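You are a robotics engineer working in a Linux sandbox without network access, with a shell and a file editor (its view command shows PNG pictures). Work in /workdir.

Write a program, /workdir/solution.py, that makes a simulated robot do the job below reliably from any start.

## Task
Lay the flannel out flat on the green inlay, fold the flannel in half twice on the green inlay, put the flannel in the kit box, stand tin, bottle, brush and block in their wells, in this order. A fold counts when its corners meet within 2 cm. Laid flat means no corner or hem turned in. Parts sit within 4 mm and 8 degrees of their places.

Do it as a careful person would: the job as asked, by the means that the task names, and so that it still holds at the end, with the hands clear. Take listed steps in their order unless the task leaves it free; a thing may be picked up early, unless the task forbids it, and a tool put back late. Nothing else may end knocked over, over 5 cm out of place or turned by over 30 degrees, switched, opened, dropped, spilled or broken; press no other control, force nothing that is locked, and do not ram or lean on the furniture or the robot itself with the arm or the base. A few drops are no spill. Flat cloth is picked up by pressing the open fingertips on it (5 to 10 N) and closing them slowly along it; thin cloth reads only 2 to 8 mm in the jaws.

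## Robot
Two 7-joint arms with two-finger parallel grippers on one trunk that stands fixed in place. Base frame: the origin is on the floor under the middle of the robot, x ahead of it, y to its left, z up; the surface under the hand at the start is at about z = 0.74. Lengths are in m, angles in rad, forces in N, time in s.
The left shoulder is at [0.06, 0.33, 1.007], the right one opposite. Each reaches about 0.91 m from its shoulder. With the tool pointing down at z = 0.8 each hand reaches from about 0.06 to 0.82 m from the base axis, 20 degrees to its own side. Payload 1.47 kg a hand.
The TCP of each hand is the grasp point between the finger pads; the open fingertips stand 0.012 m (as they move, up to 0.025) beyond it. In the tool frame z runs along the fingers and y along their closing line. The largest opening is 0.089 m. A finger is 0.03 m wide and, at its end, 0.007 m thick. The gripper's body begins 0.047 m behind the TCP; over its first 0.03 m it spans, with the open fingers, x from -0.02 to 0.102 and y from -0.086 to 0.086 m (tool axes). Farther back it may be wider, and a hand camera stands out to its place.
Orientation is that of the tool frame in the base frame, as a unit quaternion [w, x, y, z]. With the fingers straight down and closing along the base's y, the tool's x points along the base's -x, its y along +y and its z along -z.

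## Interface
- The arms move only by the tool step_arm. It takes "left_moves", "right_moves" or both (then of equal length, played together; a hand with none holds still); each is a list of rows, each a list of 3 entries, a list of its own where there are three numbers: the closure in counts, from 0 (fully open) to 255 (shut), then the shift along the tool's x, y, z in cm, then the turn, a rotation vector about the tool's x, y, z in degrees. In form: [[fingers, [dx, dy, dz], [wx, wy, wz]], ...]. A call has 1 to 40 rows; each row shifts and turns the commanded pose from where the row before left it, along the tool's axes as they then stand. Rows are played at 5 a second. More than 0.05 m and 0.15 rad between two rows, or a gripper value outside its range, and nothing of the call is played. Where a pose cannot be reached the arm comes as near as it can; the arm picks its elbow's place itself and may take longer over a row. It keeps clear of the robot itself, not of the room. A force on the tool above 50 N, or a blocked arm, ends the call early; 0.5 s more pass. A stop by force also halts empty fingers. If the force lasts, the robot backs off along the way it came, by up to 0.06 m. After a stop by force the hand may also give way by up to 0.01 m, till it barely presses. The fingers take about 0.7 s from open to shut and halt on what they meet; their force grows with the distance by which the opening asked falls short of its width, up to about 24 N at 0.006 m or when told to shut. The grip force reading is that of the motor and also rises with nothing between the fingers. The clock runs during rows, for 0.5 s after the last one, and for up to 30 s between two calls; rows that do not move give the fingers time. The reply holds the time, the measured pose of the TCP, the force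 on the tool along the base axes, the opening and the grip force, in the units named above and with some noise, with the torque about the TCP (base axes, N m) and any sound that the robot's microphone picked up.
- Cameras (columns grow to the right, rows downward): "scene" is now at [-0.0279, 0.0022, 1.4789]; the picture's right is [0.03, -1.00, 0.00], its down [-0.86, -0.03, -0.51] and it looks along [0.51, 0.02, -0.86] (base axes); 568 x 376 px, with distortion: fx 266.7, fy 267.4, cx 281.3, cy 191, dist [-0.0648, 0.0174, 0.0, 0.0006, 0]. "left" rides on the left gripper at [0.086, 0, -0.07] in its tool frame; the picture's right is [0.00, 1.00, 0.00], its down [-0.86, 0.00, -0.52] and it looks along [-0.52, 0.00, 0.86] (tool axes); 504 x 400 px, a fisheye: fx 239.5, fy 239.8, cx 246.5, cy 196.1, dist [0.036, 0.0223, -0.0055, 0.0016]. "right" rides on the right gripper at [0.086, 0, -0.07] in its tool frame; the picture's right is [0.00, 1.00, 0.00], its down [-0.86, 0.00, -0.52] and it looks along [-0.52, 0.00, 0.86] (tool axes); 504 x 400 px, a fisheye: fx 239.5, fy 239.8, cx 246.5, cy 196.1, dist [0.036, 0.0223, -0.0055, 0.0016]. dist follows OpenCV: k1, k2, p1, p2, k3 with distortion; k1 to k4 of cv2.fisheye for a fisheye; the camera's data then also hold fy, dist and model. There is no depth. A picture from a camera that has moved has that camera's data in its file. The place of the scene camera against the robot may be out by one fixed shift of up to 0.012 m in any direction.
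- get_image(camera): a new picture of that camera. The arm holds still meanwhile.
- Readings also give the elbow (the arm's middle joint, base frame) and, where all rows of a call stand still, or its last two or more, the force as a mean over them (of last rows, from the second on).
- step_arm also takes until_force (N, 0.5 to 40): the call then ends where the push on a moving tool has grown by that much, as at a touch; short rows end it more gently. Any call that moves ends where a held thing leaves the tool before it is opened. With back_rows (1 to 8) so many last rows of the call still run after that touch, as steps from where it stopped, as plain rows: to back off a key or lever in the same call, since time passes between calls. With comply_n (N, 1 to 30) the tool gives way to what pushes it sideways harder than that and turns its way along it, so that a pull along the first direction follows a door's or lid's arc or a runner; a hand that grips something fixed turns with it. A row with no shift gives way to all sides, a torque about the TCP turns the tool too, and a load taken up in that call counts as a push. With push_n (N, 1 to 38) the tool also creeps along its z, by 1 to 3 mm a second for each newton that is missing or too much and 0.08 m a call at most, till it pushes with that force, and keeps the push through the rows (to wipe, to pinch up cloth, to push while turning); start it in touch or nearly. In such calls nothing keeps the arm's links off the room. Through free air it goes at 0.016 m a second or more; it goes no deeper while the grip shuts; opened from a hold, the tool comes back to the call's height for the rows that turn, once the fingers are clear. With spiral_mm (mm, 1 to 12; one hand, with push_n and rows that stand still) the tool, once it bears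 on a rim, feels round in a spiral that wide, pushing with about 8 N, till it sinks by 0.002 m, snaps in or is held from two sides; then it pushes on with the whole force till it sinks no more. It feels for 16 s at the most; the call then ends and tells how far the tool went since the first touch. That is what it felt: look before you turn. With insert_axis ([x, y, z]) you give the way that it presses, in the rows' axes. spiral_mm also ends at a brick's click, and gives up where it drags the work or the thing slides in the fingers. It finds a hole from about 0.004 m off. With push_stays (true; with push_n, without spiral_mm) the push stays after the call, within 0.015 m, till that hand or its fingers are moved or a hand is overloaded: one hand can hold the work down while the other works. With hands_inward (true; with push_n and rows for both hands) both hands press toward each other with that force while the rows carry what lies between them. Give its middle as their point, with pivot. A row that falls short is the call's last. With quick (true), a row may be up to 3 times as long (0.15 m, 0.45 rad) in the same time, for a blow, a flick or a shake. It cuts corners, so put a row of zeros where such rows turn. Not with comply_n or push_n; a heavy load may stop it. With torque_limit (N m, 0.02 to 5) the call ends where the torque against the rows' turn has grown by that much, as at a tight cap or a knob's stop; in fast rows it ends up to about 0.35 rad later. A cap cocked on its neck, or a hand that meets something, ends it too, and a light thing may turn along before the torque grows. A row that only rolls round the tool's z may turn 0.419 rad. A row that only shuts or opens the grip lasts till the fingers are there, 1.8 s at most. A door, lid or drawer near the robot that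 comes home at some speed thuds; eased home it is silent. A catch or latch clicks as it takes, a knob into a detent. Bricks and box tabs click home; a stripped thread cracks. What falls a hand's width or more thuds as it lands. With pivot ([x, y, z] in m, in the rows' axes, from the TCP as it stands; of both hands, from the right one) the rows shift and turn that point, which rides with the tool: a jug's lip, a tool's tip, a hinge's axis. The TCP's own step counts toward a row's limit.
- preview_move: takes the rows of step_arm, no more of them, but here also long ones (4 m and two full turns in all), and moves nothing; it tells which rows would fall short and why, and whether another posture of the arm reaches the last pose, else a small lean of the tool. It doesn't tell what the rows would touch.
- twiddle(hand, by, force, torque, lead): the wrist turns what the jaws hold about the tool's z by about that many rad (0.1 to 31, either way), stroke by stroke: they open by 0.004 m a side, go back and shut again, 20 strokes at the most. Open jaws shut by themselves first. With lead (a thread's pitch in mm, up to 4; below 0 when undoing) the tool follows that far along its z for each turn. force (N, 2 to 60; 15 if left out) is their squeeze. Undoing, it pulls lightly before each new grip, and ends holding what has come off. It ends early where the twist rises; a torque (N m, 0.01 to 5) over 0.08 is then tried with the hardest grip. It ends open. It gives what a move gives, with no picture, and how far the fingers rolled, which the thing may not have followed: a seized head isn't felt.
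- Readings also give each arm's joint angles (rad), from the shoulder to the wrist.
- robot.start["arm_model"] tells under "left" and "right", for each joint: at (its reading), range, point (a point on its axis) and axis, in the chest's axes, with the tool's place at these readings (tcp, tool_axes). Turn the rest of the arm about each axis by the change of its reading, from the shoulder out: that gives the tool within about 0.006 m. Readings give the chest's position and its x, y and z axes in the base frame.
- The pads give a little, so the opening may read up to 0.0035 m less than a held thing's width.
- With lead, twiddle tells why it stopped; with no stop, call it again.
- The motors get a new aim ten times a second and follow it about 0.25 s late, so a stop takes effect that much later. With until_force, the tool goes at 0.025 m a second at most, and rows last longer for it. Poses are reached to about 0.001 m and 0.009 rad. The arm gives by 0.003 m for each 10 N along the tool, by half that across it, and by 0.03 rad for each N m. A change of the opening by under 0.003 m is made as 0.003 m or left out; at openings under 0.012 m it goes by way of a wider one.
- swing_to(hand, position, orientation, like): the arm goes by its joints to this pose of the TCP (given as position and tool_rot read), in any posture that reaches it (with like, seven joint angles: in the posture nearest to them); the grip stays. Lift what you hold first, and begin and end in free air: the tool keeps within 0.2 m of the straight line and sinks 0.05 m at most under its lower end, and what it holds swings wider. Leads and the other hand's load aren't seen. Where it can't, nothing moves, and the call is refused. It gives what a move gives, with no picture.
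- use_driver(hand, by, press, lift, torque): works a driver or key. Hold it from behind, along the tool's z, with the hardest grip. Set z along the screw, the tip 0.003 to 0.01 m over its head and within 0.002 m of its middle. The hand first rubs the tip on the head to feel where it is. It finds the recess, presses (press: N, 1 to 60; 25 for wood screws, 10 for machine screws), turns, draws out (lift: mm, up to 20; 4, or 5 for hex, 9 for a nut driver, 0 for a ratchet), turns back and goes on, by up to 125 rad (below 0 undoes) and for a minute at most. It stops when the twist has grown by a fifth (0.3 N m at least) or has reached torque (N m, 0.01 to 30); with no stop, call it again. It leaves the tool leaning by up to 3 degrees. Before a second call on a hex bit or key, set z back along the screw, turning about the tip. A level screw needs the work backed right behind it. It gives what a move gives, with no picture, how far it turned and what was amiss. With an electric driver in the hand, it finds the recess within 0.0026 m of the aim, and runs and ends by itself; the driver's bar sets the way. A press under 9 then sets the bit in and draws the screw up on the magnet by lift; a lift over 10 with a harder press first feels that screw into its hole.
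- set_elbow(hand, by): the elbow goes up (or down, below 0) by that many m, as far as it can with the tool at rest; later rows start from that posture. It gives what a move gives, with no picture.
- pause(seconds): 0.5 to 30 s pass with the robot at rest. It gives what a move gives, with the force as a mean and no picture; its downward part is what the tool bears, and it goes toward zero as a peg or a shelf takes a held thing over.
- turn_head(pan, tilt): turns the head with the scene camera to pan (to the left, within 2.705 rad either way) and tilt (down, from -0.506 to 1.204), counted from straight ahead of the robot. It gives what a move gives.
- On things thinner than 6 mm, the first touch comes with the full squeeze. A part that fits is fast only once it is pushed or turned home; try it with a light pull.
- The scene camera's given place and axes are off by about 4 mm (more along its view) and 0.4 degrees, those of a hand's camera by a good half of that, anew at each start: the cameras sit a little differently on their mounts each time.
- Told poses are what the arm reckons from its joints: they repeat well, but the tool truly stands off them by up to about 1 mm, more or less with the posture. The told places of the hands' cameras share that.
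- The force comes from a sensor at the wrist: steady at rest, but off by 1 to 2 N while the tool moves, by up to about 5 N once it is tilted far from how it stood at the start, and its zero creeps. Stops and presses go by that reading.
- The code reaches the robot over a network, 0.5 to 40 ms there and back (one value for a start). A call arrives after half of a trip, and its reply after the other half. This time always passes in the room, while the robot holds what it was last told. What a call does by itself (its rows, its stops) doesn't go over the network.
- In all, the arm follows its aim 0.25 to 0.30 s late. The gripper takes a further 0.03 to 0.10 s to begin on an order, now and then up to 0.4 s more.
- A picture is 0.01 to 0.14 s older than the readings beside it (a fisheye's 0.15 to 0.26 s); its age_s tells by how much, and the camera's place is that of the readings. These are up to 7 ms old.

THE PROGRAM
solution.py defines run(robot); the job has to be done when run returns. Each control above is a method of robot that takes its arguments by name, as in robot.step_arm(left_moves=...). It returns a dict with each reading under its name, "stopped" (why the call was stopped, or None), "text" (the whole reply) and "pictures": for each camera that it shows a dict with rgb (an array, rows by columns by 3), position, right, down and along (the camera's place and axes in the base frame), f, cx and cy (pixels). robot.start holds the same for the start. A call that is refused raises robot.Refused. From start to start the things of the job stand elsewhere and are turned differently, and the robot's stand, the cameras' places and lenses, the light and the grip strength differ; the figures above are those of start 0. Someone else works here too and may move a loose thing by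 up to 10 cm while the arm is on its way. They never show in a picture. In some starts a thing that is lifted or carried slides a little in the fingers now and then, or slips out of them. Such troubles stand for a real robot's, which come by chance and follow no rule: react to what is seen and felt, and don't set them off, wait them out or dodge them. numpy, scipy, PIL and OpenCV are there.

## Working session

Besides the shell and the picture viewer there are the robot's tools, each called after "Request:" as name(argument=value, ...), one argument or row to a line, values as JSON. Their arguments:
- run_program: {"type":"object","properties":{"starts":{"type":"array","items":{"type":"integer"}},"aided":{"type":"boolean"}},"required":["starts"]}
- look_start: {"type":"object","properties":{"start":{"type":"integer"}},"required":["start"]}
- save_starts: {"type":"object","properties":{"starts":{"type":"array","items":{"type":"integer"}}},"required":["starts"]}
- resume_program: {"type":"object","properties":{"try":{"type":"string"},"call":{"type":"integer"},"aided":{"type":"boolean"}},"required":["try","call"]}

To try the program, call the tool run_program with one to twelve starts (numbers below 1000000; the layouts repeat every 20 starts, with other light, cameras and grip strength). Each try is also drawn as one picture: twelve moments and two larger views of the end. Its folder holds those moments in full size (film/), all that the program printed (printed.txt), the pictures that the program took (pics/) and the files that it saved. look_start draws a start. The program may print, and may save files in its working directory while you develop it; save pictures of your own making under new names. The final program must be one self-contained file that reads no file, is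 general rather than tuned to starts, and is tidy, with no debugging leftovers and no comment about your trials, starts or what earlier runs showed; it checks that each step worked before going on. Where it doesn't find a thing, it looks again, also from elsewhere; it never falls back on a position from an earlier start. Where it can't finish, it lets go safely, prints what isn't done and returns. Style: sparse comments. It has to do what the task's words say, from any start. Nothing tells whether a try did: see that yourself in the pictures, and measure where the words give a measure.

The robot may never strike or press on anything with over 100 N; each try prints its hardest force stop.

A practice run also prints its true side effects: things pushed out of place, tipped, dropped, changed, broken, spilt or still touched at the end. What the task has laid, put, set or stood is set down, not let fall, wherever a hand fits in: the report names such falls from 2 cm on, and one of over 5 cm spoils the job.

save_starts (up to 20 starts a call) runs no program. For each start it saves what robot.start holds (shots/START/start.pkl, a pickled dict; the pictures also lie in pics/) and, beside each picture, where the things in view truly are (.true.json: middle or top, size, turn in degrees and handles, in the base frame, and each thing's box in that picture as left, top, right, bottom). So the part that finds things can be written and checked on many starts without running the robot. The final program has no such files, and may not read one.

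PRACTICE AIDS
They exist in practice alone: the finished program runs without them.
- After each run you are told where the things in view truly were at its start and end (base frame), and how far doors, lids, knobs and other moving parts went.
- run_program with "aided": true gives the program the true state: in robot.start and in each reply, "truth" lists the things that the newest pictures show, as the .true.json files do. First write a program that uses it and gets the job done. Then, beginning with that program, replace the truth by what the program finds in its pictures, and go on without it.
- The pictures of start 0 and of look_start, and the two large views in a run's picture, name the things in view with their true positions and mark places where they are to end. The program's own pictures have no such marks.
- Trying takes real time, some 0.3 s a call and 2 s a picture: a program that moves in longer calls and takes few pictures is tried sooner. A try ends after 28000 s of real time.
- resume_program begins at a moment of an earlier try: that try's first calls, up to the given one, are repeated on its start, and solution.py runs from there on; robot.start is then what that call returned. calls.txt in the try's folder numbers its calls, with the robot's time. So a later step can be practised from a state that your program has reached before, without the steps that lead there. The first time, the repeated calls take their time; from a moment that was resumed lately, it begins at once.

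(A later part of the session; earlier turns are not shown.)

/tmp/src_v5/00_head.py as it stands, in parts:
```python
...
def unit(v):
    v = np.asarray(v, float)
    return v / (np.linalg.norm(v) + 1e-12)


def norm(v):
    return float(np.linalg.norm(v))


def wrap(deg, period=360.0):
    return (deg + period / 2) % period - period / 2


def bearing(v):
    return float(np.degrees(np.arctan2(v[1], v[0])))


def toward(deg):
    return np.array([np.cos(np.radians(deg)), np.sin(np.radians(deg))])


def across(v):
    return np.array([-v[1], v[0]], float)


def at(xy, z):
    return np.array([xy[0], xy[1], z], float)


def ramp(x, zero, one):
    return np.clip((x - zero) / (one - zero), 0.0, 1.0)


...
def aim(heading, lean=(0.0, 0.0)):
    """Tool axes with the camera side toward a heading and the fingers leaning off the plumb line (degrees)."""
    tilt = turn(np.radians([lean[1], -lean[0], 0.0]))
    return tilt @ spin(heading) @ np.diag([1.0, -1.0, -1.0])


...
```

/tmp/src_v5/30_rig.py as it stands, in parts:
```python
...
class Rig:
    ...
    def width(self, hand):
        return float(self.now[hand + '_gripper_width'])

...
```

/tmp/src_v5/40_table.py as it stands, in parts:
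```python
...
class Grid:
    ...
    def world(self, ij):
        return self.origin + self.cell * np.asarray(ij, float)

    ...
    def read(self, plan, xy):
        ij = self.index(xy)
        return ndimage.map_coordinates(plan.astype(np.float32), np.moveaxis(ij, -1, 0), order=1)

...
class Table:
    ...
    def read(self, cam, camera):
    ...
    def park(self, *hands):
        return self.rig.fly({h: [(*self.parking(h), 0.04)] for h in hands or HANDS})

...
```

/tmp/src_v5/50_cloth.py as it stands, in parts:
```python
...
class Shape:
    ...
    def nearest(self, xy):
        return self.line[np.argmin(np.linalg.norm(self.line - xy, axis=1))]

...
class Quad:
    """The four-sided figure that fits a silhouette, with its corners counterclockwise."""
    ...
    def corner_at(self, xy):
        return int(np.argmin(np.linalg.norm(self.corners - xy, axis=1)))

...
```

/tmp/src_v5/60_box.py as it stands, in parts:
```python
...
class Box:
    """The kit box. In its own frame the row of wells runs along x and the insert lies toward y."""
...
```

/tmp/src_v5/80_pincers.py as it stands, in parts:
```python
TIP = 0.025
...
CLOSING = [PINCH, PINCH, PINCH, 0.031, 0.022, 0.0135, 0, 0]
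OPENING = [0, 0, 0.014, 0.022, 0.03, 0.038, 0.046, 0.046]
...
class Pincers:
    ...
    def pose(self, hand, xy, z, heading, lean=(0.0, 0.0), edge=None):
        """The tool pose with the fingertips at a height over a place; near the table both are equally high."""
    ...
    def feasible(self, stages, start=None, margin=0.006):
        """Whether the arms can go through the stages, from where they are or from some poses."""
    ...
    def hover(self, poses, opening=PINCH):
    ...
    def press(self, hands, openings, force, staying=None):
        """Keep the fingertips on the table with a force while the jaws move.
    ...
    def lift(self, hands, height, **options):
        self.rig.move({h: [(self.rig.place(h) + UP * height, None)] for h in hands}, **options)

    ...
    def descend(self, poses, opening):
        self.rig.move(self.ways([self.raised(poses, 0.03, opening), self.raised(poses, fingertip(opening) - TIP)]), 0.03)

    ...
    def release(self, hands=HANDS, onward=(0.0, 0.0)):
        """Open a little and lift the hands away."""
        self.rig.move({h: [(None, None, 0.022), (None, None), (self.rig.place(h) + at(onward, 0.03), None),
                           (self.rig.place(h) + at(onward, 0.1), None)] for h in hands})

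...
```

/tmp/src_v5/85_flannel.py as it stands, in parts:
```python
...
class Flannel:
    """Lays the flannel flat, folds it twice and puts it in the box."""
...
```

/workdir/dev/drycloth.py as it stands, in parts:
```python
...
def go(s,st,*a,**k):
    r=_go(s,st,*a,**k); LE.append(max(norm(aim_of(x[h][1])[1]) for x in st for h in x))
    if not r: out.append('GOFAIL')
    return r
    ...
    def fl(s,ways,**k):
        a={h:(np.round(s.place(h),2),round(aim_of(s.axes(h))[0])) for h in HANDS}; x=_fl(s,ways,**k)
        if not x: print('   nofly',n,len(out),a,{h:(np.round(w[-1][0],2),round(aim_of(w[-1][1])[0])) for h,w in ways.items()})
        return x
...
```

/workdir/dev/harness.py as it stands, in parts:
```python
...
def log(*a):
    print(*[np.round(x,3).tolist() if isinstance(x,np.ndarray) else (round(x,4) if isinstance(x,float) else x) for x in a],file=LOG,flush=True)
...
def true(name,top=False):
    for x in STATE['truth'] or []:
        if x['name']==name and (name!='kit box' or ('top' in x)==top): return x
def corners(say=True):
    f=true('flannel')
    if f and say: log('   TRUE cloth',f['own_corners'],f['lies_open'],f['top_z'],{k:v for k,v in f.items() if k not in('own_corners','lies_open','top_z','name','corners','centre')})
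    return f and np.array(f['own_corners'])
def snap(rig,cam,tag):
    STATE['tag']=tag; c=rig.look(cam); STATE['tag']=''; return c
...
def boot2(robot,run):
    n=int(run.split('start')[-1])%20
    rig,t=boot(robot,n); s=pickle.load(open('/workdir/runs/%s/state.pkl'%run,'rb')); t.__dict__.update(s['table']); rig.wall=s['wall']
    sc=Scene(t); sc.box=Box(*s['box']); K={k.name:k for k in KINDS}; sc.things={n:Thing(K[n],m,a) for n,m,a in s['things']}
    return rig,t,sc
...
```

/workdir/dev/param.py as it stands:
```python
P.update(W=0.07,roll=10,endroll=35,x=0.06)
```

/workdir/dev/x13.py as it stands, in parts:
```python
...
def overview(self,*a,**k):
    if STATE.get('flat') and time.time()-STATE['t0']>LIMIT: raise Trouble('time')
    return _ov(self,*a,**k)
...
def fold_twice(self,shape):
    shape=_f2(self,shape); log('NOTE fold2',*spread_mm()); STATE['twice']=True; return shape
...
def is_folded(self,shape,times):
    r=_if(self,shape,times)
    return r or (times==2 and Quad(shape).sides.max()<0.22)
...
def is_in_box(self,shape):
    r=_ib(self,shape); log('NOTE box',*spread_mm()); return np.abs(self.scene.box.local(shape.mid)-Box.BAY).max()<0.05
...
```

View /tmp/a.png

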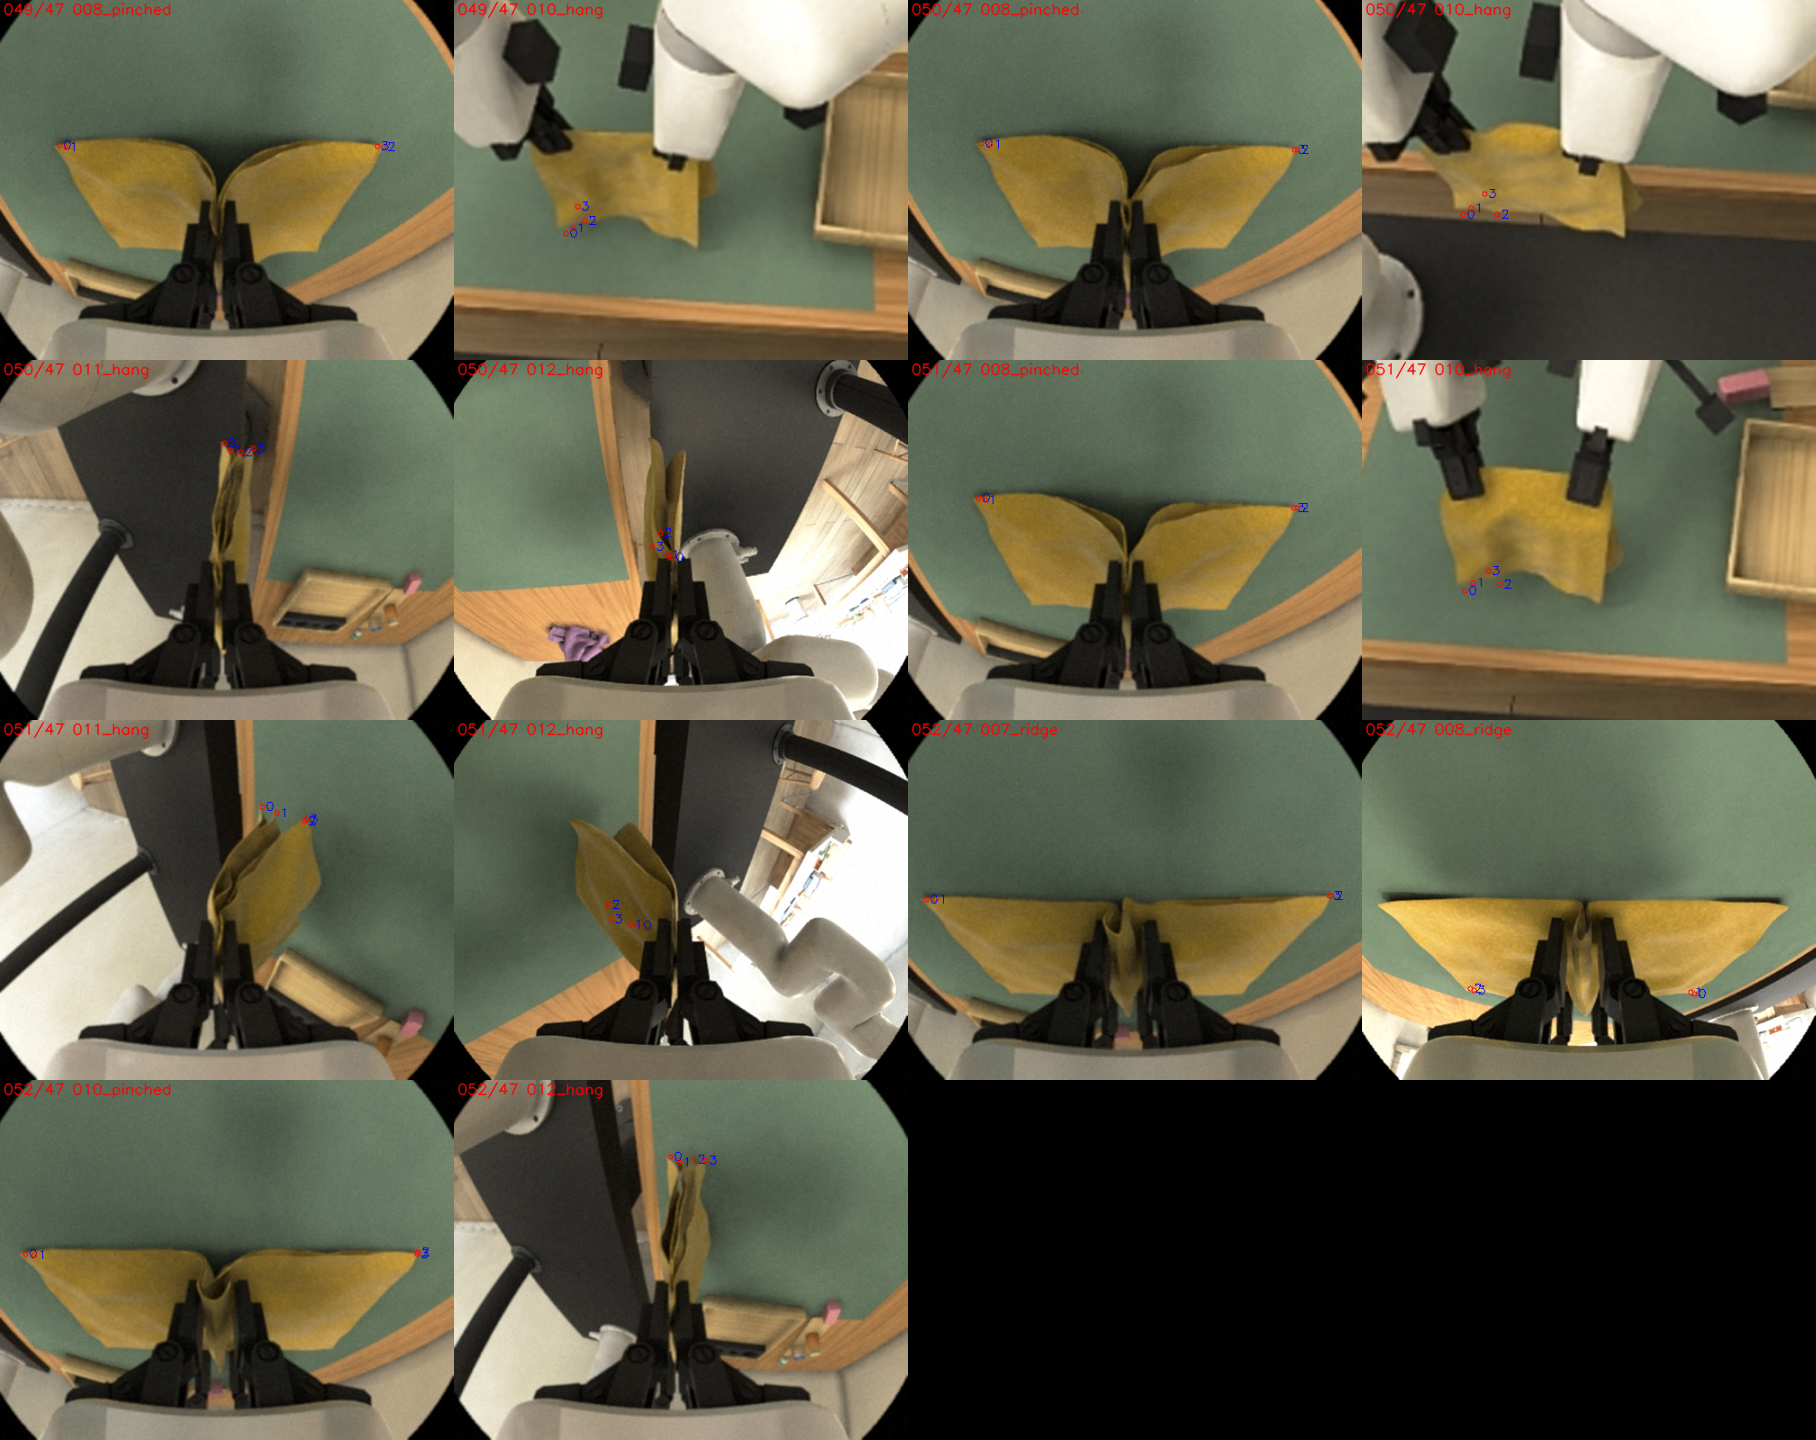

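```bash
cd /workdir && cat src/00_head.py src/20_kin.py src/30_rig.py
```

```text
import itertools

import cv2
import numpy as np
from scipy import ndimage, optimize
from scipy.spatial.transform import Rotation

HANDS = ('left', 'right')
SIDES = {'left': 1, 'right': -1}
EYE = np.array([0.086, 0.0, -0.07])
UP = np.array([0.0, 0.0, 1.0])


class Trouble(Exception):
    """A step could not be done."""


class Unreachable(Trouble):
    """An arm can't take a pose."""


def unit(v):
    v = np.asarray(v, float)
    return v / (np.linalg.norm(v) + 1e-12)


def norm(v):
    return float(np.linalg.norm(v))


def wrap(deg, period=360.0):
    return (deg + period / 2) % period - period / 2


def bearing(v):
    return float(np.degrees(np.arctan2(v[1], v[0])))


def toward(deg):
    return np.array([np.cos(np.radians(deg)), np.sin(np.radians(deg))])


def across(v):
    return np.array([-v[1], v[0]], float)


def at(xy, z):
    return np.array([xy[0], xy[1], z], float)


def ramp(x, zero, one):
    return np.clip((x - zero) / (one - zero), 0.0, 1.0)


def turn(rotvec):
    return cv2.Rodrigues(np.asarray(rotvec, float))[0]


def turn_of(R):
    return Rotation.from_matrix(R).as_rotvec()


def spin(deg):
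    return turn(UP * np.radians(deg))


def aim(heading, lean=(0.0, 0.0)):
    """Tool axes with the camera side toward a heading and the fingers leaning off the plumb line (degrees)."""
    tilt = turn(np.radians([lean[1], -lean[0], 0.0]))
    return tilt @ spin(heading) @ np.diag([1.0, -1.0, -1.0])


def aim_of(R):
    z = R[:, 2]
    lean = unit(z[:2]) * np.degrees(np.arctan2(norm(z[:2]), -z[2]))
    return bearing(turn(np.radians([-lean[1], lean[0], 0.0])) @ R[:, 0]), lean


class Chain:
    """Forward and inverse kinematics of one arm, in the base frame."""

    def __init__(self, model, chest, chest_axes):
        A = np.array(chest_axes, float).T
        self.at = np.array(model['at'], float)
        self.lo, self.hi = np.array(model['range'], float).T
        self.point = np.array(model['point'], float) @ A.T + chest
        self.axis = np.array(model['axis'], float) @ A.T
        self.axis /= np.linalg.norm(self.axis, axis=1)[:, None]
        self.tcp = A @ np.array(model['tcp'], float) + chest
        u, _, vt = np.linalg.svd(A @ np.array(model['tool_axes'], float).T)
        self.axes = u @ vt
        self.K = np.array([np.cross(np.eye(3), a) for a in self.axis])
        self.K2 = self.K @ self.K

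    def frames(self, q):
        d = np.asarray(q) - self.at
        turns = np.eye(3) + np.sin(d)[:, None, None] * self.K + (1 - np.cos(d))[:, None, None] * self.K2
        R, t = np.eye(3), np.zeros(3)
        points, axes = np.empty((7, 3)), np.empty((7, 3))
        for i in range(7):
            points[i], axes[i] = R @ self.point[i] + t, R @ self.axis[i]
            R = R @ turns[i]
            t = points[i] - R @ self.point[i]
        return R @ self.tcp + t, R @ self.axes, points, axes

    def allows(self, q, margin=0.04):
        return bool(np.all(q > self.lo + margin) and np.all(q < self.hi - margin) and q[3] > 0.55)

    def error(self, q, p, R):
        tcp, rot, points, axes = self.frames(q)
        J = np.vstack([np.cross(axes, tcp - points).T, axes.T])
        return np.concatenate([p - tcp, cv2.Rodrigues(R @ rot.T)[0].ravel()]), J

    def solve(self, p, R, q, lean=None, rounds=40):
        """Joint angles near q for a pose, with the third joint drawn to lean; None if out of reach."""
        q = np.array(q, float)
        for _ in range(rounds):
            e, J = self.error(q, p, R)
            if lean is not None:
                e = np.append(e, 0.1 * (lean - q[2]))
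                J = np.vstack([J, 0.1 * np.eye(7)[2]])
            if np.abs(e).max() < 2e-4:
                return q
            step = J.T @ np.linalg.solve(J @ J.T + 1e-5 * np.eye(len(e)), e)
            q += step * min(1, 0.4 / np.abs(step).max())
        return None


OPENINGS = [0.0, 0.0056, 0.0121, 0.0187, 0.0328, 0.0468, 0.068, 0.0887]
COUNTS = [255, 240, 220, 200, 160, 120, 60, 0]


# Balls that wrap a gripper and its camera: x, y, z in the tool's axes, and radius.
HAND_BALLS = np.array([
    [0, 0.01, 0.005, 0.02], [0, -0.01, 0.005, 0.02], [0, 0.03, -0.055, 0.027], [0, -0.03, -0.055, 0.027],
    [0, 0.018, -0.1, 0.037], [0, -0.018, -0.1, 0.037], [0, 0, -0.16, 0.048], [0, 0, -0.205, 0.045],
    [0, 0, -0.255, 0.047], [-0.04, 0, -0.1, 0.026], [0.097, 0, -0.085, 0.023], [0.06, 0, -0.11, 0.016]])


def fingertip(opening):
    """How far the fingertips stand beyond the TCP."""
    return float(np.interp(opening, [0.03, 0.045, 0.06, 0.075, 0.0887], [0.025, 0.0235, 0.021, 0.0172, 0.012]))


def finger_balls(opening):
    """Small balls that wrap the two fingers, as in HAND_BALLS."""
    heights = np.linspace(fingertip(opening) - 0.0035, -0.03, 7)
    radii = 0.0035 + 0.14 * (heights[0] - heights)
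    return np.array([(x * (0.015 - r), y * (opening / 2 + r), z, r)
                     for z, r in zip(heights, radii) for x in (-1, 0, 1) for y in (-1, 1)])


def counts(width):
    return int(round(np.interp(width, OPENINGS, COUNTS)))


class Rig:
    """The two arms and the cameras, commanded in the base frame."""

    def __init__(self, robot):
        self.robot = robot
        self.now = robot.start
        chest = np.array(self.now['chest position'], float)
        self.chain = {h: Chain(self.now['arm_model'][h], chest, self.now['chest axes']) for h in HANDS}
        self.wall, self.ceiling = -np.inf, np.inf
        self.opening = {h: self.width(h) if self.width(h) > 0.009 else 0.0 for h in HANDS}

    def call(self, name, **args):
        reply = getattr(self.robot, name)(**args)
        if 'left_position' in reply:
            self.now = reply
        return reply

    def look(self, camera):
        return Cam(self.call('get_image', camera=camera)['pictures'][camera])

    def place(self, hand):
        return np.array(self.now[hand + '_position'], float)

    def axes(self, hand):
        w, x, y, z = self.now[hand + '_tool_rot']
        return Rotation.from_quat([x, y, z, w]).as_matrix()

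    def joints(self, hand):
        return np.array(self.now[hand + '_joint angles'], float)

    def width(self, hand):
        return float(self.now[hand + '_gripper_width'])

    def force(self, hand):
        return np.array(self.now.get(hand + '_mean force', self.now[hand + '_force']), float)

    def azimuth(self, hand, p):
        return bearing(p[:2] - self.chain[hand].point[0][:2])

    def elbow_turn(self, hand, p, R):
        """The third joint's angle: the right arm reaches left partly by it, to keep its elbow off the wall."""
        return 0.5 * np.radians(max(self.azimuth(hand, p - 0.15 * R[:, 2]), 0.0)) if hand == 'right' else 0.0

    def posture(self, hand, p, R):
        """Joint angles for a pose with the elbow up; None if out of reach."""
        chain = self.chain[hand]
        side = chain.axis[0][2]
        az = self.azimuth(hand, p - 0.15 * R[:, 2])
        roll, third = np.radians(wrap(aim_of(R)[0] - az)), self.elbow_turn(hand, p, R)
        q = chain.solve(p, R, [side * np.radians(az) - third, 0.2, third, 1.9, 0, 1.0, -side * roll], lean=third)
        if q is None:
            return None
        q[[4, 6]] = wrap(q[[4, 6]], 2 * np.pi)
        return q if chain.allows(q) else None

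    def comfortable(self, hand, p, R, bend=0.75):
        q = self.posture(hand, p, R)
        return q is not None and bend < q[3] < 2.97 and self.off_wall(hand, q) > 0.008

    def off_wall(self, hand, q):
        points, radii = self.balls(hand, q, 0.0887)
        return np.min(points[:, 1] - radii) - self.wall

    def reach(self, hand, place, heading, lean=(0.0, 0.0), along=None):
        """The pose place(axes) with no more added lean (outward, or only along a line) than the arm needs."""
        out = toward(self.azimuth(hand, place(aim(heading, lean))))
        if along is not None:
            out = along * np.sign(along @ out)
        for more in sorted(range(-30, 46, 3), key=abs):
            R = aim(heading, lean + more * out)
            if self.comfortable(hand, place(R), R, 0.96):
                return place(R), R
        raise Unreachable

    def swing(self, hand, p, R):
        """Go to a pose by the joints, higher up if the hand would dip toward the table on the way."""
        p0, R0 = self.place(hand), self.axes(hand)
        for lift in (0.0, 0.05, 0.1):
            q0 = self.chain[hand].solve(p0 + lift * UP, R0, self.joints(hand))
            q1 = self.posture(hand, p + lift * UP, R)
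            if q0 is None or q1 is None:
                return
            path = [self.balls(hand, q, 0.0887) for q in np.linspace(q0, q1, 16)]
            sides, lows = np.array([np.min(points[:, 1:] - radii[:, None], 0) for points, radii in path]).T
            if sides.min() < min(sides[0] - 0.004, self.wall):
                return
            if lows.min() > min(lows[0] - lift, lows[-1] - lift, self.ceiling) - 0.005:
                break
        if lift and self.move({hand: [(p0 + lift * UP, None)]}):
            return
        x, y, z, w = Rotation.from_matrix(R).as_quat()
        try:
            reply = self.call('swing_to', hand=hand, position=(p + lift * UP).tolist(),
                              orientation=[w, x, y, z], like=q1.tolist())
        except self.robot.Refused:
            return
        if reply['stopped']:
            raise Unreachable('the %s arm is blocked' % hand)
        if lift:
            self.move({hand: [(p, R)]}, rest=1)

    def balls(self, hand, q, opening):
        tcp, R, points, axes = self.chain[hand].frames(q)
        local = HAND_BALLS[:, :3].copy()
        local[:4, 1] += np.sign(local[:4, 1]) * opening * np.array([0.45, 0.45, 0.35, 0.35])
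        elbow, wrist = points[3], points[5]
        bend = wrist + axes[4] * (axes[4] @ (elbow - wrist))
        fore, yoke = bend - wrist, wrist - 0.055 * axes[5]
        limb = [wrist, yoke, yoke + 0.2 * fore, wrist + 0.45 * fore, wrist + 0.7 * fore, bend, elbow]
        return np.vstack([tcp + local @ R.T, limb]), np.r_[HAND_BALLS[:, 3], 0.05, 0.047, 0.042, 0.058, 0.058, 0.07, 0.11]

    def room(self, q, opening):
        """The least gap between the two arms, from a hand to its own arm's column, or from an arm to the wall."""
        def gap(a, ra, b, rb):
            return np.min(np.linalg.norm(a[:, None] - b, axis=-1) - ra[:, None] - rb)

        arms = [self.balls(h, q[h], opening[h]) for h in HANDS]
        gaps = [gap(*arms[0], *arms[1]), np.min(arms[1][0][:, 1] - arms[1][1]) - self.wall + 0.004]
        for hand, (points, radii) in zip(HANDS, arms):
            shoulder, n = self.chain[hand].point[0], len(HAND_BALLS)
            column = np.array([shoulder - 0.2 * UP, shoulder - 0.11 * UP, shoulder, (shoulder + points[-1]) / 2])
            gaps.append(gap(points[:n], radii[:n], column, np.array([0.065, 0.07, 0.095, 0.07])))
        return min(gaps)

    def rehearse(self, poses, q=None, clearance=None):
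        """Follow poses in thought as the arm would; gives the least gap (-1 if it can't) and the last joints."""
        q = dict(q or {h: self.joints(h) for h in HANDS})
        opening, gap = dict(self.opening), np.inf
        for stage in zip(*poses.values()):
            for hand, (p, R, width) in zip(poses, stage):
                q[hand], opening[hand] = self.chain[hand].solve(p, R, q[hand], rounds=10), width
                if q[hand] is None or not self.chain[hand].allows(q[hand]):
                    return -1.0, None
                if clearance:
                    gap = min(gap, clearance(hand, q[hand], width))
            gap = min(gap, self.room(q, opening))
            if gap < -0.01:
                return gap, None
        return gap, q

    def route(self, ways, step=0.045, rate=0.12, start=None):
        """Rows' poses through each hand's waypoints (place, axes[, opening]); None keeps the value."""
        state = dict(start or {h: (self.place(h), self.axes(h), self.opening[h]) for h in ways})
        poses = {h: [] for h in ways}
        for stage in zip(*ways.values()):
            legs, rows = {}, 1
            for hand, point in zip(ways, stage):
                p0, R0, w0 = state[hand]
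                p1, R1, w1 = [old if new is None else new for new, old in zip((*point, None), state[hand])]
                (h0, l0), (h1, l1) = aim_of(R0), aim_of(R1)
                a0, a1 = self.azimuth(hand, p0), self.azimuth(hand, p1)
                twist = wrap(h1 - h0)
                if max(norm(l0), norm(l1)) < 40 and abs(twist) > 12:
                    twist = a1 + wrap(h1 - a1) - a0 - wrap(h0 - a0)  # never through the wrist's end stop
                swept = np.radians(np.hypot(twist, norm(l1 - l0)))
                rows = max(rows, int(np.ceil(norm(p1 - p0) / step)), int(np.ceil(swept / rate)))
                legs[hand] = (p0, p1 - p0, h0, twist, l0, l1 - l0, w0, w1 - w0)
                state[hand] = (np.asarray(p1, float), R1, w1)
            for hand, (p0, dp, h0, dh, l0, dl, w0, dw) in legs.items():
                poses[hand] += [(p0 + u * dp, aim(h0 + u * dh, l0 + u * dl), w0 + u * dw)
                                for u in np.arange(1, rows + 1) / rows]
        return poses

    def play(self, poses, **options):
        rows = {}
        for hand, path in poses.items():
            p, R = self.place(hand), self.axes(hand)
            rows[hand] = []
            for q, S, width in path:
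                rows[hand].append([counts(width), np.round(R.T @ (q - p) * 100, 4).tolist(),
                                   np.round(np.degrees(turn_of(R.T @ S)), 4).tolist()])
                p, R = q, S
        for i in range(0, max(map(len, rows.values())), 40):
            reply = self.call('step_arm', **{h + '_moves': r[i:i + 40] for h, r in rows.items()}, **options)
            for hand, path in poses.items():
                self.opening[hand] = path[min(i + 39, len(path) - 1)][2]
            if reply['stopped']:
                return reply['stopped']
        return None

    def move(self, ways, step=0.045, rate=0.12, rest=0, **options):
        poses = self.route(ways, step, rate)
        return self.play({h: path + path[-1:] * rest for h, path in poses.items()}, **options)

    def fly(self, ways, drift=0.7):
        """Free moves of empty hands: along the waypoints if the arms can, else by the joints to the last one."""
        poses = self.route(ways, 0.09, 0.26)
        gap, q = self.rehearse(poses)
        if gap > 0.004 and all(abs(q[h][2] - self.elbow_turn(h, *poses[h][-1][:2])) < drift for h in ways):
            if self.play({h: path + path[-1:] * 2 for h, path in poses.items()}, quick=True):
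                return False
        if not self.arrived(poses):
            try:
                for hand in list(ways) * len(ways):
                    if not self.arrived({hand: poses[hand]}):
                        self.swing(hand, *poses[hand][-1][:2])
            except Unreachable:
                return False
            widths = {h: path[-1][2] for h, path in poses.items() if counts(path[-1][2]) != counts(self.opening[h])}
            if widths and self.arrived(poses):
                self.grip(widths)
        return self.arrived(poses)

    def arrived(self, poses, slack=0.012):
        return all(norm(self.place(h) - path[-1][0]) < slack and norm(turn_of(self.axes(h).T @ path[-1][1])) < 0.06
                   for h, path in poses.items())

    def grip(self, widths, rows=1, rest=0, **options):
        moves = {}
        for hand, width in widths.items():
            way = list(np.linspace(self.opening[hand], width, rows + 1)[1:]) + [width] * rest
            moves[hand + '_moves'] = [[counts(w), [0, 0, 0], [0, 0, 0]] for w in way]
            self.opening[hand] = width
        return self.call('step_arm', **moves, **options)['stopped']
```

```bash
cd /workdir && cat src/50_cloth.py src/72_scene.py; sed -n 1,45p src/60_box.py; grep -n "def " src/40_table.py
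```

```text
SIDE = 0.312


class Shape:
    """The flannel's silhouette on the table, with its pointed places."""

    def __init__(self, grid, mask):
        self.grid, self.mask = grid, mask
        self.area = mask.sum() * grid.cell ** 2
        self.mid = grid.xy[mask].mean(0)
        line = ndimage.gaussian_filter1d(grid.outline(mask), 1.0, axis=0, mode='wrap')
        if np.sum(line[:, 0] * np.roll(line[:, 1], -1) - line[:, 1] * np.roll(line[:, 0], -1)) < 0:
            line = line[::-1]
        arc = np.r_[0, np.cumsum(np.linalg.norm(np.diff(line, axis=0, append=line[:1]), axis=1))]
        even = np.arange(0, arc[-1], 0.002)
        self.line = np.stack([np.interp(even, arc, np.r_[c, c[0]]) for c in line.T], -1)

    def cover(self, xy, radius):
        offsets = self.grid.cell * (np.argwhere(disc(radius / self.grid.cell)) - np.ceil(radius / self.grid.cell))
        return float(self.grid.read(self.mask, xy + offsets).mean())

    def nearest(self, xy):
        return self.line[np.argmin(np.linalg.norm(self.line - xy, axis=1))]

    def tips(self, widest=140):
        """Convex vertices as (place, inward direction, angle)."""
        a, b = np.roll(self.line, 11, 0) - self.line, np.roll(self.line, -11, 0) - self.line
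        angle = np.degrees(np.arctan2(b[:, 0] * a[:, 1] - b[:, 1] * a[:, 0], np.sum(a * b, 1))) % 360
        peaks = np.flatnonzero((angle == ndimage.minimum_filter1d(angle, 19, mode='wrap')) & (angle < widest))
        return [(self.line[i], unit(unit(a[i]) + unit(b[i])), angle[i]) for i in peaks]

    def bulge(self, a, b):
        """How far the outline strays from the straight line between two of its points."""
        i, j = sorted(np.argmin(np.linalg.norm(self.line - end, axis=1)) for end in (a, b))
        off = np.abs((self.line - a) @ across(unit(b - a)))
        return min(off[i:j + 1].max(), np.r_[off[j:], off[:i + 1]].max())

    def pinch_near(self, xy, closing, opening, share=0.6):
        """The pinch nearest to a place at which both fingertips stand on cloth."""
        steps = np.arange(-0.06, 0.0601, 0.002)
        spots = xy + np.stack(np.meshgrid(steps, steps), -1).reshape(-1, 2)
        pad = np.array([u * across(closing) + v * closing for u in np.linspace(-0.014, 0.014, 8) for v in (-0.002, 0.002)])
        stand = [self.grid.read(self.mask, spots[:, None] + pad + s * (opening / 2 + 0.003) * closing).mean(1)
                 for s in (-1, 1)]
        cost = np.linalg.norm(spots - xy, axis=1) + 0.3 * np.maximum(share - np.minimum(*stand), 0)
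        return spots[np.argmin(cost)]


class Quad:
    """The four-sided figure that fits a silhouette, with its corners counterclockwise."""

    def __init__(self, shape):
        line = np.roll(shape.line, -np.argmax(np.linalg.norm(shape.line - shape.mid, axis=1)), 0)
        opposite = np.argmax(np.linalg.norm(line - line[0], axis=1))
        off = (line - line[0]) @ across(line[opposite] - line[0])
        ends = [0, np.argmin(off[:opposite]), opposite, opposite + np.argmax(off[opposite:]), len(line)]
        edges = []
        for i, j in zip(ends, ends[1:]):
            part = line[np.linspace(0.9 * i + 0.1 * j, 0.1 * i + 0.9 * j, 60).astype(int) % len(line)]
            normal = np.linalg.svd(part - part.mean(0))[2][1]
            edges.append(np.r_[normal, normal @ part.mean(0)])
        pairs = np.stack([np.roll(edges, 1, 0), edges], 1)
        self.corners = np.array([np.linalg.lstsq(pair[:, :2], pair[:, 2], rcond=None)[0] for pair in pairs])
        following = np.roll(self.corners, -1, 0)
        self.mid, self.middles = self.corners.mean(0), (self.corners + following) / 2
        self.sides = np.linalg.norm(following - self.corners, axis=1)
        self.diagonals = np.linalg.norm(self.corners[:2] - self.corners[2:], axis=1)
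        ways = (following - self.corners) / self.sides[:, None]
        self.outward = np.array([unit(way) for way in np.roll(ways, 1, 0) - ways])
        self.gaps = np.array([np.linalg.norm(line - corner, axis=1).min() for corner in self.corners])
        self.blunt = self.gaps.max()
        self.stray = np.abs(line @ np.array(edges)[:, :2].T - np.array(edges)[:, 2]).min(1).max()

    def shifts(self, side):
        """The shortest moves that take the corners to those of a square."""
        spokes = (self.corners - self.mid) @ (1, 1j)
        turns = 1j ** np.arange(4)
        moves = side / np.sqrt(2) * turns * np.exp(1j * np.angle(np.sum(spokes / turns))) - spokes
        return np.c_[moves.real, moves.imag]

    def corner_at(self, xy):
        return int(np.argmin(np.linalg.norm(self.corners - xy, axis=1)))

    def facing(self, direction):
        """The number of the side that faces most toward a direction."""
        return int(np.argmax([unit(middle - self.mid) @ direction for middle in self.middles]))


def cloth_plan(table, cam, height=0.003):
    """Plan views of where a picture shows the flannel, and of where it can tell."""
    grid, z = table.grid, table.z + height
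    sure = (cam.blue < -0.52) & (cam.red > 0.2) & (cam.red < 0.56) & (cam.value > 25) & ~cam.hidden
    likely = (cam.red > 0.19) & (cam.blue < -0.2) & (cam.value > 12) & ~cam.hidden
    sure, likely = (grid.warp(cam, image, z) > 0.5 for image in (sure, likely))
    on_inlay = np.all((grid.xy > table.low + 0.006) & (grid.xy < table.high - 0.006), -1)
    sure = largest(grow(shrink(sure, 1), 2)) & sure
    mask = sure | (likely & on_inlay & grow(sure, 5))
    mask = ndimage.binary_fill_holes(shrink(grow(mask, 1.5), 1.5))
    return largest(mask), grid.warp(cam, cam.hidden, z, 1.0) < 0.5
class Scene:
    """What is known of the box and the four things, kept up by the right hand's camera."""

    LOOKOUTS = [(-0.02, -0.36, 0.42, 0), (0.12, -0.2, 0.32, 30), (0.1, -0.46, 0.32, 0), (-0.12, -0.2, 0.34, 60),
                (0.02, 0.0, 0.34, 30), (-0.1, -0.45, 0.34, 90), (0.05, 0.12, 0.3, 60), (0.2, -0.34, 0.26, 0)]

    def __init__(self, table):
        self.table, self.rig = table, table.rig
        self.box = None
        self.things = {}
        self.stowed = []

    def survey(self, wanted=()):
        """Look over the table, from more and more places until the box and the wanted things show."""
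        cams, box, things = [], None, {}
        for dx, dy, height, heading in self.LOOKOUTS:
            cam = self.table.view('right', self.table.mid + (dx, dy), height, heading)
            if cam is None:
                continue
            cams.append(cam)
            box = box or self.spot_box(cam)
            if len(cams) < 3:
                continue
            for kind in KINDS:
                if kind.name not in things and kind.name not in self.stowed:
                    thing = locate(self.table, cams, kind)
                    if thing:
                        things[kind.name] = thing
            if box and all(name in things for name in wanted):
                break
        if box is None:
            raise Trouble('the kit box is not to be seen')
        self.box, self.things = box, things

    def find_box(self):
        """Check from above that the box stands where it stood, else look for it anew."""
        self.table.park('left')
        cam = self.table.view('right', self.box.mid, 0.3, self.rig.azimuth('right', self.box.mid))
        box = cam and self.spot_box(cam)
        if box and norm(box.mid - self.box.mid) < 0.01:
            self.box = box
        else:
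            self.survey()

    def box_moved(self):
        """Whether the hands' cameras, from where they are, show the box in a new place."""
        box = next(filter(None, (self.spot_box(self.table.look(hand)) for hand in HANDS[::-1])), self.box)
        moved = norm(box.mid - self.box.mid) > 0.012
        if moved:
            self.box = box
        return moved

    def spot_box(self, cam):
        box = Box.search(self.table, cam)
        return box if box and box.refine(cam, self.empty_wells()) else None

    def empty_wells(self):
        return [name for name in Box.WELLS if name not in self.stowed]

    def around(self, xy):
        """Close pictures of a place from three sides."""
        cams = []
        azimuth = self.rig.azimuth('right', xy)
        offsets = [-115, 0, 115]
        if wrap(aim_of(self.rig.axes('right'))[0] - azimuth) > 0:
            offsets.reverse()
        for offset in offsets:
            heading = azimuth + offset
            p = at(xy + 0.025 * toward(heading), self.table.z + 0.125)
            try:
                pose = self.rig.reach('right', lambda R: p, heading)
            except Unreachable:
                continue
            if self.rig.fly({'right': [(*pose, 0.0887)]}):
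                cams.append(self.table.look('right'))
        return cams

    def inspect(self, kind):
        """A thing's pose from close by."""
        for _ in range(4):
            known = self.things.get(kind.name)
            if known:
                thing = locate(self.table, self.around(known.mid[:2]), kind, known.mid)
                if thing:
                    self.things[kind.name] = thing
                    if norm(thing.mid - known.mid) < 0.03:
                        return thing
                    continue
            self.survey([kind.name])
        raise Trouble('the %s is not to be found' % kind.name)

    def study_box(self, *wells):
        """Fit the box from close pictures around some of its wells, and give the pictures."""
        for _ in range(3):
            spot = np.mean([self.box.well(name) for name in wells], 0)
            cams = self.around(spot)
            fits = [Box(self.box.mid, self.box.yaw, self.box.z) for _ in cams]
            fits = [box for box, cam in zip(fits, cams) if box.refine(cam, self.empty_wells())]
            if len(fits) >= 2 and np.ptp([box.well(wells[-1]) for box in fits], axis=0).max() < 0.005:
                self.box = Box(np.mean([box.mid for box in fits], 0), np.mean([box.yaw for box in fits]), self.box.z)
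                return cams
            if fits and not self.empty_wells():
                return cams
            self.survey()
        raise Trouble('the wells are not to be seen')

    def seat(self, kind, yaw=0.0):
        """A thing's pose when it stands in its well."""
        z = self.table.z + Box.FLOOR + kind.length / 2
        return Thing(kind, at(self.box.well(kind.name), z), spin(self.box.yaw + yaw))

    def in_well(self, thing):
        off = thing.mid - self.seat(thing.kind).mid
        return thing.match > 0.45 and norm(off[:2]) < 0.008 and abs(off[2]) < 0.007 and thing.tilt < 9

    def is_seated(self, kind, cams):
        seat = self.seat(kind.sunk(Box.INSERT - Box.FLOOR))
        return self.in_well(seat.fitted([Peep(cam, seat.kind, seat.mid, 0.002) for cam in cams], 10, 0.1))

    def distance(self, points, skip=None):
        """From points to the box and to the things that stand about."""
        things = [thing for name, thing in self.things.items() if name != skip]
        things += [self.seat(kind) for kind in KINDS if kind.name in self.stowed]
        return np.min([solid.distance(points) for solid in [self.box, *things]], 0)

    def clearance(self, hand, q, opening, skip=None, held=None):
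        """The least gap from an arm, and from what it holds, to the things on the table and to the table."""
        p, R = self.rig.chain[hand].frames(q)[:2]
        points, radii = (part[2:] for part in self.rig.balls(hand, q, opening))
        gap = np.min(points[:, 2] - radii) - self.table.z
        fingers = finger_balls(opening)
        fine = np.vstack([fingers, [(0.102, y, -0.047, 0.002) for y in (-0.025, 0.025)]])
        if held:
            skin = held.kind.skin @ held.axes.T + held.mid
            fine = np.vstack([fine, np.c_[skin, np.zeros(len(skin))]])
            gap = min(gap, np.min((p + skin @ R.T)[:, 2]) - self.table.z)
        points, radii = np.vstack([points, p + fine[:, :3] @ R.T]), np.r_[radii, fine[:, 3]]
        return min(gap, np.min(self.distance(points, skip) - radii))


def box_distance(points, half):
    d = np.abs(points) - half
    return np.linalg.norm(np.maximum(d, 0), axis=-1) + np.minimum(d.max(-1), 0)


class Box:
    """The kit box. In its own frame the row of wells runs along x and the insert lies toward y."""

    HALF = np.array([0.106, 0.136])
    RIM, INSERT, FLOOR = 0.03, 0.027, 0.008
    BAY, BAY_HALF = np.array([0.0, -0.033]), np.array([0.1, 0.097])
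    ROW = 0.097
    WELLS = {'tin': (-0.066, 0.023), 'bottle': (-0.016, 0.012), 'brush': (0.029, 0.018), 'block': (0.075, 0.0135)}

    def __init__(self, mid, yaw, z):
        self.mid, self.yaw, self.z = np.array(mid, float), float(yaw), z
        self.seen = {}

    def world(self, uv):
        return self.mid + np.asarray(uv) @ spin(self.yaw)[:2, :2].T

    def local(self, xy):
        return (np.asarray(xy)[..., :2] - self.mid) @ spin(self.yaw)[:2, :2]

    def well(self, name):
        return self.world((self.WELLS[name][0], self.ROW))

    def distance(self, points):
        uv, z = self.local(points), points[..., 2:] - self.z
        outer = box_distance(np.concatenate([uv, z], -1), np.r_[self.HALF, self.RIM])
        bay = box_distance(np.concatenate([uv - self.BAY, z - 1 - self.FLOOR], -1), np.r_[self.BAY_HALF, 1])
        return np.maximum(outer, -bay)

    @classmethod
    def search(cls, table, cam):
        """The box in one picture, by its dark insert beside the pale bay; None if it doesn't show."""
        grid = Grid((table.low[0] - 0.1, table.rig.wall), table.high + (0.2, 0.0), 0.004)
        grey = (np.abs(cam.red - 0.15) < 0.2) & (np.abs(cam.blue - 0.1) < 0.17)
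        dark = grey & (cam.level < 0.58) & (cam.red + cam.blue > 0.1) & ~cam.hidden
        pale = (cam.red > 0.15) & (cam.red < 0.39) & (cam.blue < -0.12) | (cam.blue < -0.55)
        dark, pale = (grid.warp(cam, image, table.z + cls.INSERT) for image in (dark, pale))
        steps = np.arange(-64, 65) * grid.cell
        offsets = np.stack(np.meshgrid(steps, steps, indexing='ij'), -1)
        best = (0.0, None)
        for yaw in range(0, 360, 4):
7:    def __init__(self, low, high, cell):
12:    def world(self, ij):
15:    def index(self, xy):
18:    def warp(self, cam, image, z, fill=0.0):
23:    def read(self, plan, xy):
27:    def outline(self, mask):
32:def disc(radius):
37:def grow(mask, radius):
41:def shrink(mask, radius):
45:def largest(mask):
52:def tints(cam, balance=(0.0, 0.0), blur=0.7):
59:def own_gripper(cam, p, R, opening):
74:    def __init__(self, rig):
81:    def weigh(self, cam, camera):
91:    def read(self, cam, camera):
105:    def look(self, camera):
108:    def on_inlay(self, xy, margin=0.0):
111:    def vantage(self, hand, xy, height, heading, lean=13.0):
116:    def parking(self, hand):
121:    def park(self, *hands):
124:    def view(self, hand, xy, height, heading, lean=13.0, opening=0.0887):
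132:    def survey(self, cam):
150:    def find(self):
163:    def border(self, cam):
187:    def fit_mounts(self, cams):
194:        def misfit(v):
211:    def calibrate(self):
```

```bash
cd /workdir && sed -n 105,131p src/40_table.py && cat > dev/y2.py <<'EOF'
# one-hand fold 2 and transfer, from a once-folded moment
P=dict(run='048_start47',A=True,B=True,W=0.04,tilt=42,inset=0.016,depth=0.036,WB=0.04,stay=1.0,drag=-90,roll=20)
exec(open('/workdir/dev/param.py').read())
def cor(tag,rig=None,cams=('right','scene')):
    for c in cams if rig else (): snap(rig,c,tag)
    f=true('flannel')
    if not f: log(tag,None); return
    C=np.array(f['own_corners']); log('C',tag,'xy %.0f'%(1e3*max(norm((a-b)[:2]) for a in C for b in C)),np.round(1e3*(C-(0,0,.74))).astype(int).tolist(),'top',f['top_z']); return C
def tip_pose(xy,z,heading,lean):
    R=aim(heading,lean); return at(xy,0.74+z+0.015*abs(R[2,0]))-R@(0,0,TIP),R
DIAG=[(-0.27,0.215),(-0.21,0.165),(-0.125,0.125),(-0.06,0.075),(-0.02,0.032),(0.0,0.008)]
def fold_one_hand(fl,shape):
    hands,rig=fl.hands,fl.rig; quad=Quad(shape)
    k = min(np.argsort(quad.sides)[2:], key=lambda side: -quad.middles[side] @ toward(115))
    e = across(unit(quad.middles[k - 1] - quad.middles[k - 3])); e *= np.sign(e @ toward(115))
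    spot=quad.middles[k-2]+P['inset']*e; d=toward(P['drag']); end=fl.home+0.12*d
    for flip,s in itertools.product((180,0),(1,-1)):
        e2=s*across(d); h2=bearing(e2)+flip; down={'right':hands.pose('right',spot,0.003,bearing(e)+flip)}
        if abs(wrap(bearing(e2)-bearing(e)))>100: continue
        up=[tip_pose(spot+u*e,z,bearing(e)+flip,-t*P['tilt']*e) for u,z,t in((0.0,0.06,0.3),(0.02,0.13,0.7),(0.04,0.24,1))]
        lay=[tip_pose(end+u*d,z,h2,-P['tilt']*e2-P['roll']*ramp(u,-0.2,-0.03)*d) for u,z in [(DIAG[0][0],0.24)]+DIAG]
        st=[{'right':x} for x in up+lay]
        ok=hands.feasible(st,down); log('plan',flip,s,ok)
        if ok: break
    else: return None
    if P.get('dry'): return
    fl.table.park('left'); hands.hover(down,P['W'])
    hands.descend(down,P['W']); W=P['W']; hands.press(['right'],CLOSING if W==0.04 else [W,W,*np.linspace(W,0.0135,6),0,0],9); log('w',rig.width('right'))
    hands.go(st[:4],0.03,rest=3); cor('hang',rig); log('w',rig.width('right'))
    hands.go(st[4:],0.028); hands.release(['right'],0.02*d); fl.table.park('right')
    return fl.overview(end-0.09*d,0.26,0.008)
def box_one_hand(fl,shape,C):
    hands,rig,box=fl.hands,fl.rig,fl.scene.box; quad=Quad(shape); k=quad.corner_at(C)
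    out=quad.outward[k]; spot=shape.nearest(quad.corners[k])-P['depth']*out; bay=box.world(Box.BAY); W=P['WB']
    plans=[]
    for j,flip in itertools.product(range(4),(90,-90)):
        d=toward(box.yaw+45+90*j); plans.append((abs(wrap(bearing(d)+60)),d,flip))
    for _,d,flip in sorted(plans,key=lambda x:x[0]):
        end=bay+(0.11-P['depth']-W/2*P['stay'])*d
        try:
            down={'right':hands.pose('right',spot,0.006,bearing(out)+flip)}
            up=[hands.pose('right',spot-u*out,z,bearing(out)+flip) for u,z in((0.03,0.07),(0.06,0.15),(0.08,0.25))]
            lay=[hands.pose('right',end+u*d,z,bearing(d)+flip) for u,z in((-0.2,0.25),(-0.2,0.2),(-0.13,0.15),(-0.07,0.1),(-0.025,0.05),(0,0.018))]
        except Unreachable: continue
        st=[{'right':x} for x in up+lay]; ok=hands.feasible(st,down); log('planB',round(bearing(d)),flip,ok)
        if ok: break
    else: return
    if P.get('dry'): return
    fl.table.park('left'); hands.hover(down,W); hands.descend(down,W)
    hands.press(['right'],CLOSING if W==0.04 else [W,W,*np.linspace(W,0.0135,6),0,0],9,{'right':-P['stay']*out}); log('w',rig.width('right')); cor('pinched',rig,['right'])
    hands.go(st[:4],0.03,rest=3); cor('hangB',rig); log('w',rig.width('right'))
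    hands.go(st[4:],0.025); cor('down',rig,['right'])
    hands.press(['right'],OPENING if W==0.04 else [0,0,*np.linspace(0.014,W+0.006,7)],6,{'right':-P['stay']*d}); hands.lift(['right'],0.08)
    shape=fl.overview(bay,0.3,0.016); cor('box'); fl.is_in_box(shape)
def run(robot):
    rig,t,sc=boot2(robot,P['run']); fl=Flannel(sc); hands=fl.hands; log(P)
    shape=fl.overview(fl.home+(0.01,0),0.42,0.005); C0=cor('once')
    if P['A']: shape=fold_one_hand(fl,shape)
    else: shape=fl.fold_twice(shape)
    if shape:
        C=cor('fold2'); fl.is_folded(shape,2)
        if P['B']: box_one_hand(fl,shape,2*shape.mid-C.mean(0)[:2])
    print(*[l for l in open('log.txt') if not l.startswith(('#','   ','{','C once','VIEW 3'))],sep='')
EOF
echo "" > dev/param.py; sed -n 1,60p dev/drycloth.py
```

```text
    def look(self, camera):
        return self.read(self.rig.look(camera), camera)

    def on_inlay(self, xy, margin=0.0):
        return bool(np.all(xy[:2] > self.low + margin) and np.all(xy[:2] < self.high - margin))

    def vantage(self, hand, xy, height, heading, lean=13.0):
        """The pose that puts a hand's camera at a height over a place."""
        eye = at(xy + 0.1 * height * toward(heading), self.z + height)
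        return self.rig.reach(hand, lambda R: eye - R @ EYE, heading, lean * toward(heading))

    def parking(self, hand):
        side = SIDES[hand]
        p = at((max(self.mid[0] - 0.1, 0.4), self.mid[1] - 0.04 + side * 0.35), self.z + 0.25)
        return self.rig.reach(hand, lambda R: p, side * 30.0)

    def park(self, *hands):
        return self.rig.fly({h: [(*self.parking(h), 0.04)] for h in hands or HANDS})

    def view(self, hand, xy, height, heading, lean=13.0, opening=0.0887):
        """A picture of a place from a hand's camera, or None if the hand can't get there."""
        try:
            pose = self.vantage(hand, xy, height, heading, lean)
        except Unreachable:
            return None
        return self.look(hand) if self.rig.fly({hand: [(*pose, opening)]}) else None

import sys,time
exec(open('/workdir/dev/dry.py').read())
src=open('/workdir/dev/plancheck.py').read(); exec(src[src.index('FULL='):src.index('for n in')])
def poly(t,P):
    m=np.zeros(t.grid.shape,np.uint8); cv2.fillPoly(m,[np.int32(np.round(t.grid.index(np.array(P))))[:,::-1]],1); return Shape(t.grid,m>0)
def rect(t,c,a,b,ang,skew=0): return poly(t,[c+toward(ang)*u*a/2+across(toward(ang))*(v*b/2+u*skew) for u,v in((1,1),(-1,1),(-1,-1),(1,-1))])
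Flannel.closer=lambda s,shape,h,tip:(shape,tip); Flannel.unmoved=lambda *a:True; RELEASE=1
for nm in('pull','drape'):
    def w(s,*a,f=getattr(Flannel,nm),nm=nm,**k):
        x=f(s,*a,**k)
        if not x: out.append('NO'+nm)
        return x
    setattr(Flannel,nm,w)
_ab=Pincers.abandon
def ab(s,h): out.append('ABANDON'); _ab(s,h)
Pincers.abandon=ab
_go=Pincers.go
def go(s,st,*a,**k):
    r=_go(s,st,*a,**k); LE.append(max(norm(aim_of(x[h][1])[1]) for x in st for h in x))
    if not r: out.append('GOFAIL')
    return r
Pincers.go=go
import os
SD=[(1,-1)]
_ch=Pincers.choose
def ch(s,paths,pinches=(None,),*a,**k):
    p,i=_ch(s,paths,pinches,*a,**k)
    if list(pinches)==[None] and p: out.append('[%s]'%('E%d,%d'%(p[0][3],100*(p[0][0][1]-p[-1][0][1])) if p[0][3] else 'flat%d'%p[-1][3]))
    return p,i
Pincers.choose=ch
if os.environ.get('WHY'):
    _re=Rig.rehearse
    def re(s,poses,q=None,cl=None):
        g,e=_re(s,poses,q,cl)
        if cl and g<=0.006:
            qq=dict(q); op=dict(s.opening)
            for k,stage in enumerate(zip(*poses.values())):
                bad=None
                for h,(p,R,w) in zip(poses,stage):
                    x=s.chain[h].solve(p,R,qq[h],rounds=10); op[h]=w
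                    if x is None or not s.chain[h].allows(x): bad=('limit',h,x if x is None else np.round(x,2)); break
                    qq[h]=x
                    if cl(h,x,w)<=0.006: bad=('scene',h)
                if not bad and s.off_wall('right',qq['right'])<=0.002: bad=('wall',np.round(qq['right'],2))
                if not bad and s.room(qq,op)<=0.006: bad=('arms',)
                if bad: print('   why',n,len(out),k,'/',len(poses[h]),round(g,3),*bad,[np.round(x[0],2) for x in stage]); break
        return g,e
    Rig.rehearse=re
    _fl=Rig.fly
    def fl(s,ways,**k):
        a={h:(np.round(s.place(h),2),round(aim_of(s.axes(h))[0])) for h in HANDS}; x=_fl(s,ways,**k)
        if not x: print('   nofly',n,len(out),a,{h:(np.round(w[-1][0],2),round(aim_of(w[-1][1])[0])) for h,w in ways.items()})
        return x
    Rig.fly=fl
    _rc=Rig.reach
    def rc(s,h,place,hd,lean=(0,0),along=None):
        try: return _rc(s,h,place,hd,lean,along)
        except Unreachable:
            if along is None: print('   unreach',n,len(out),h,np.round(place(aim(hd,lean)),2),round(hd))
            raise
```

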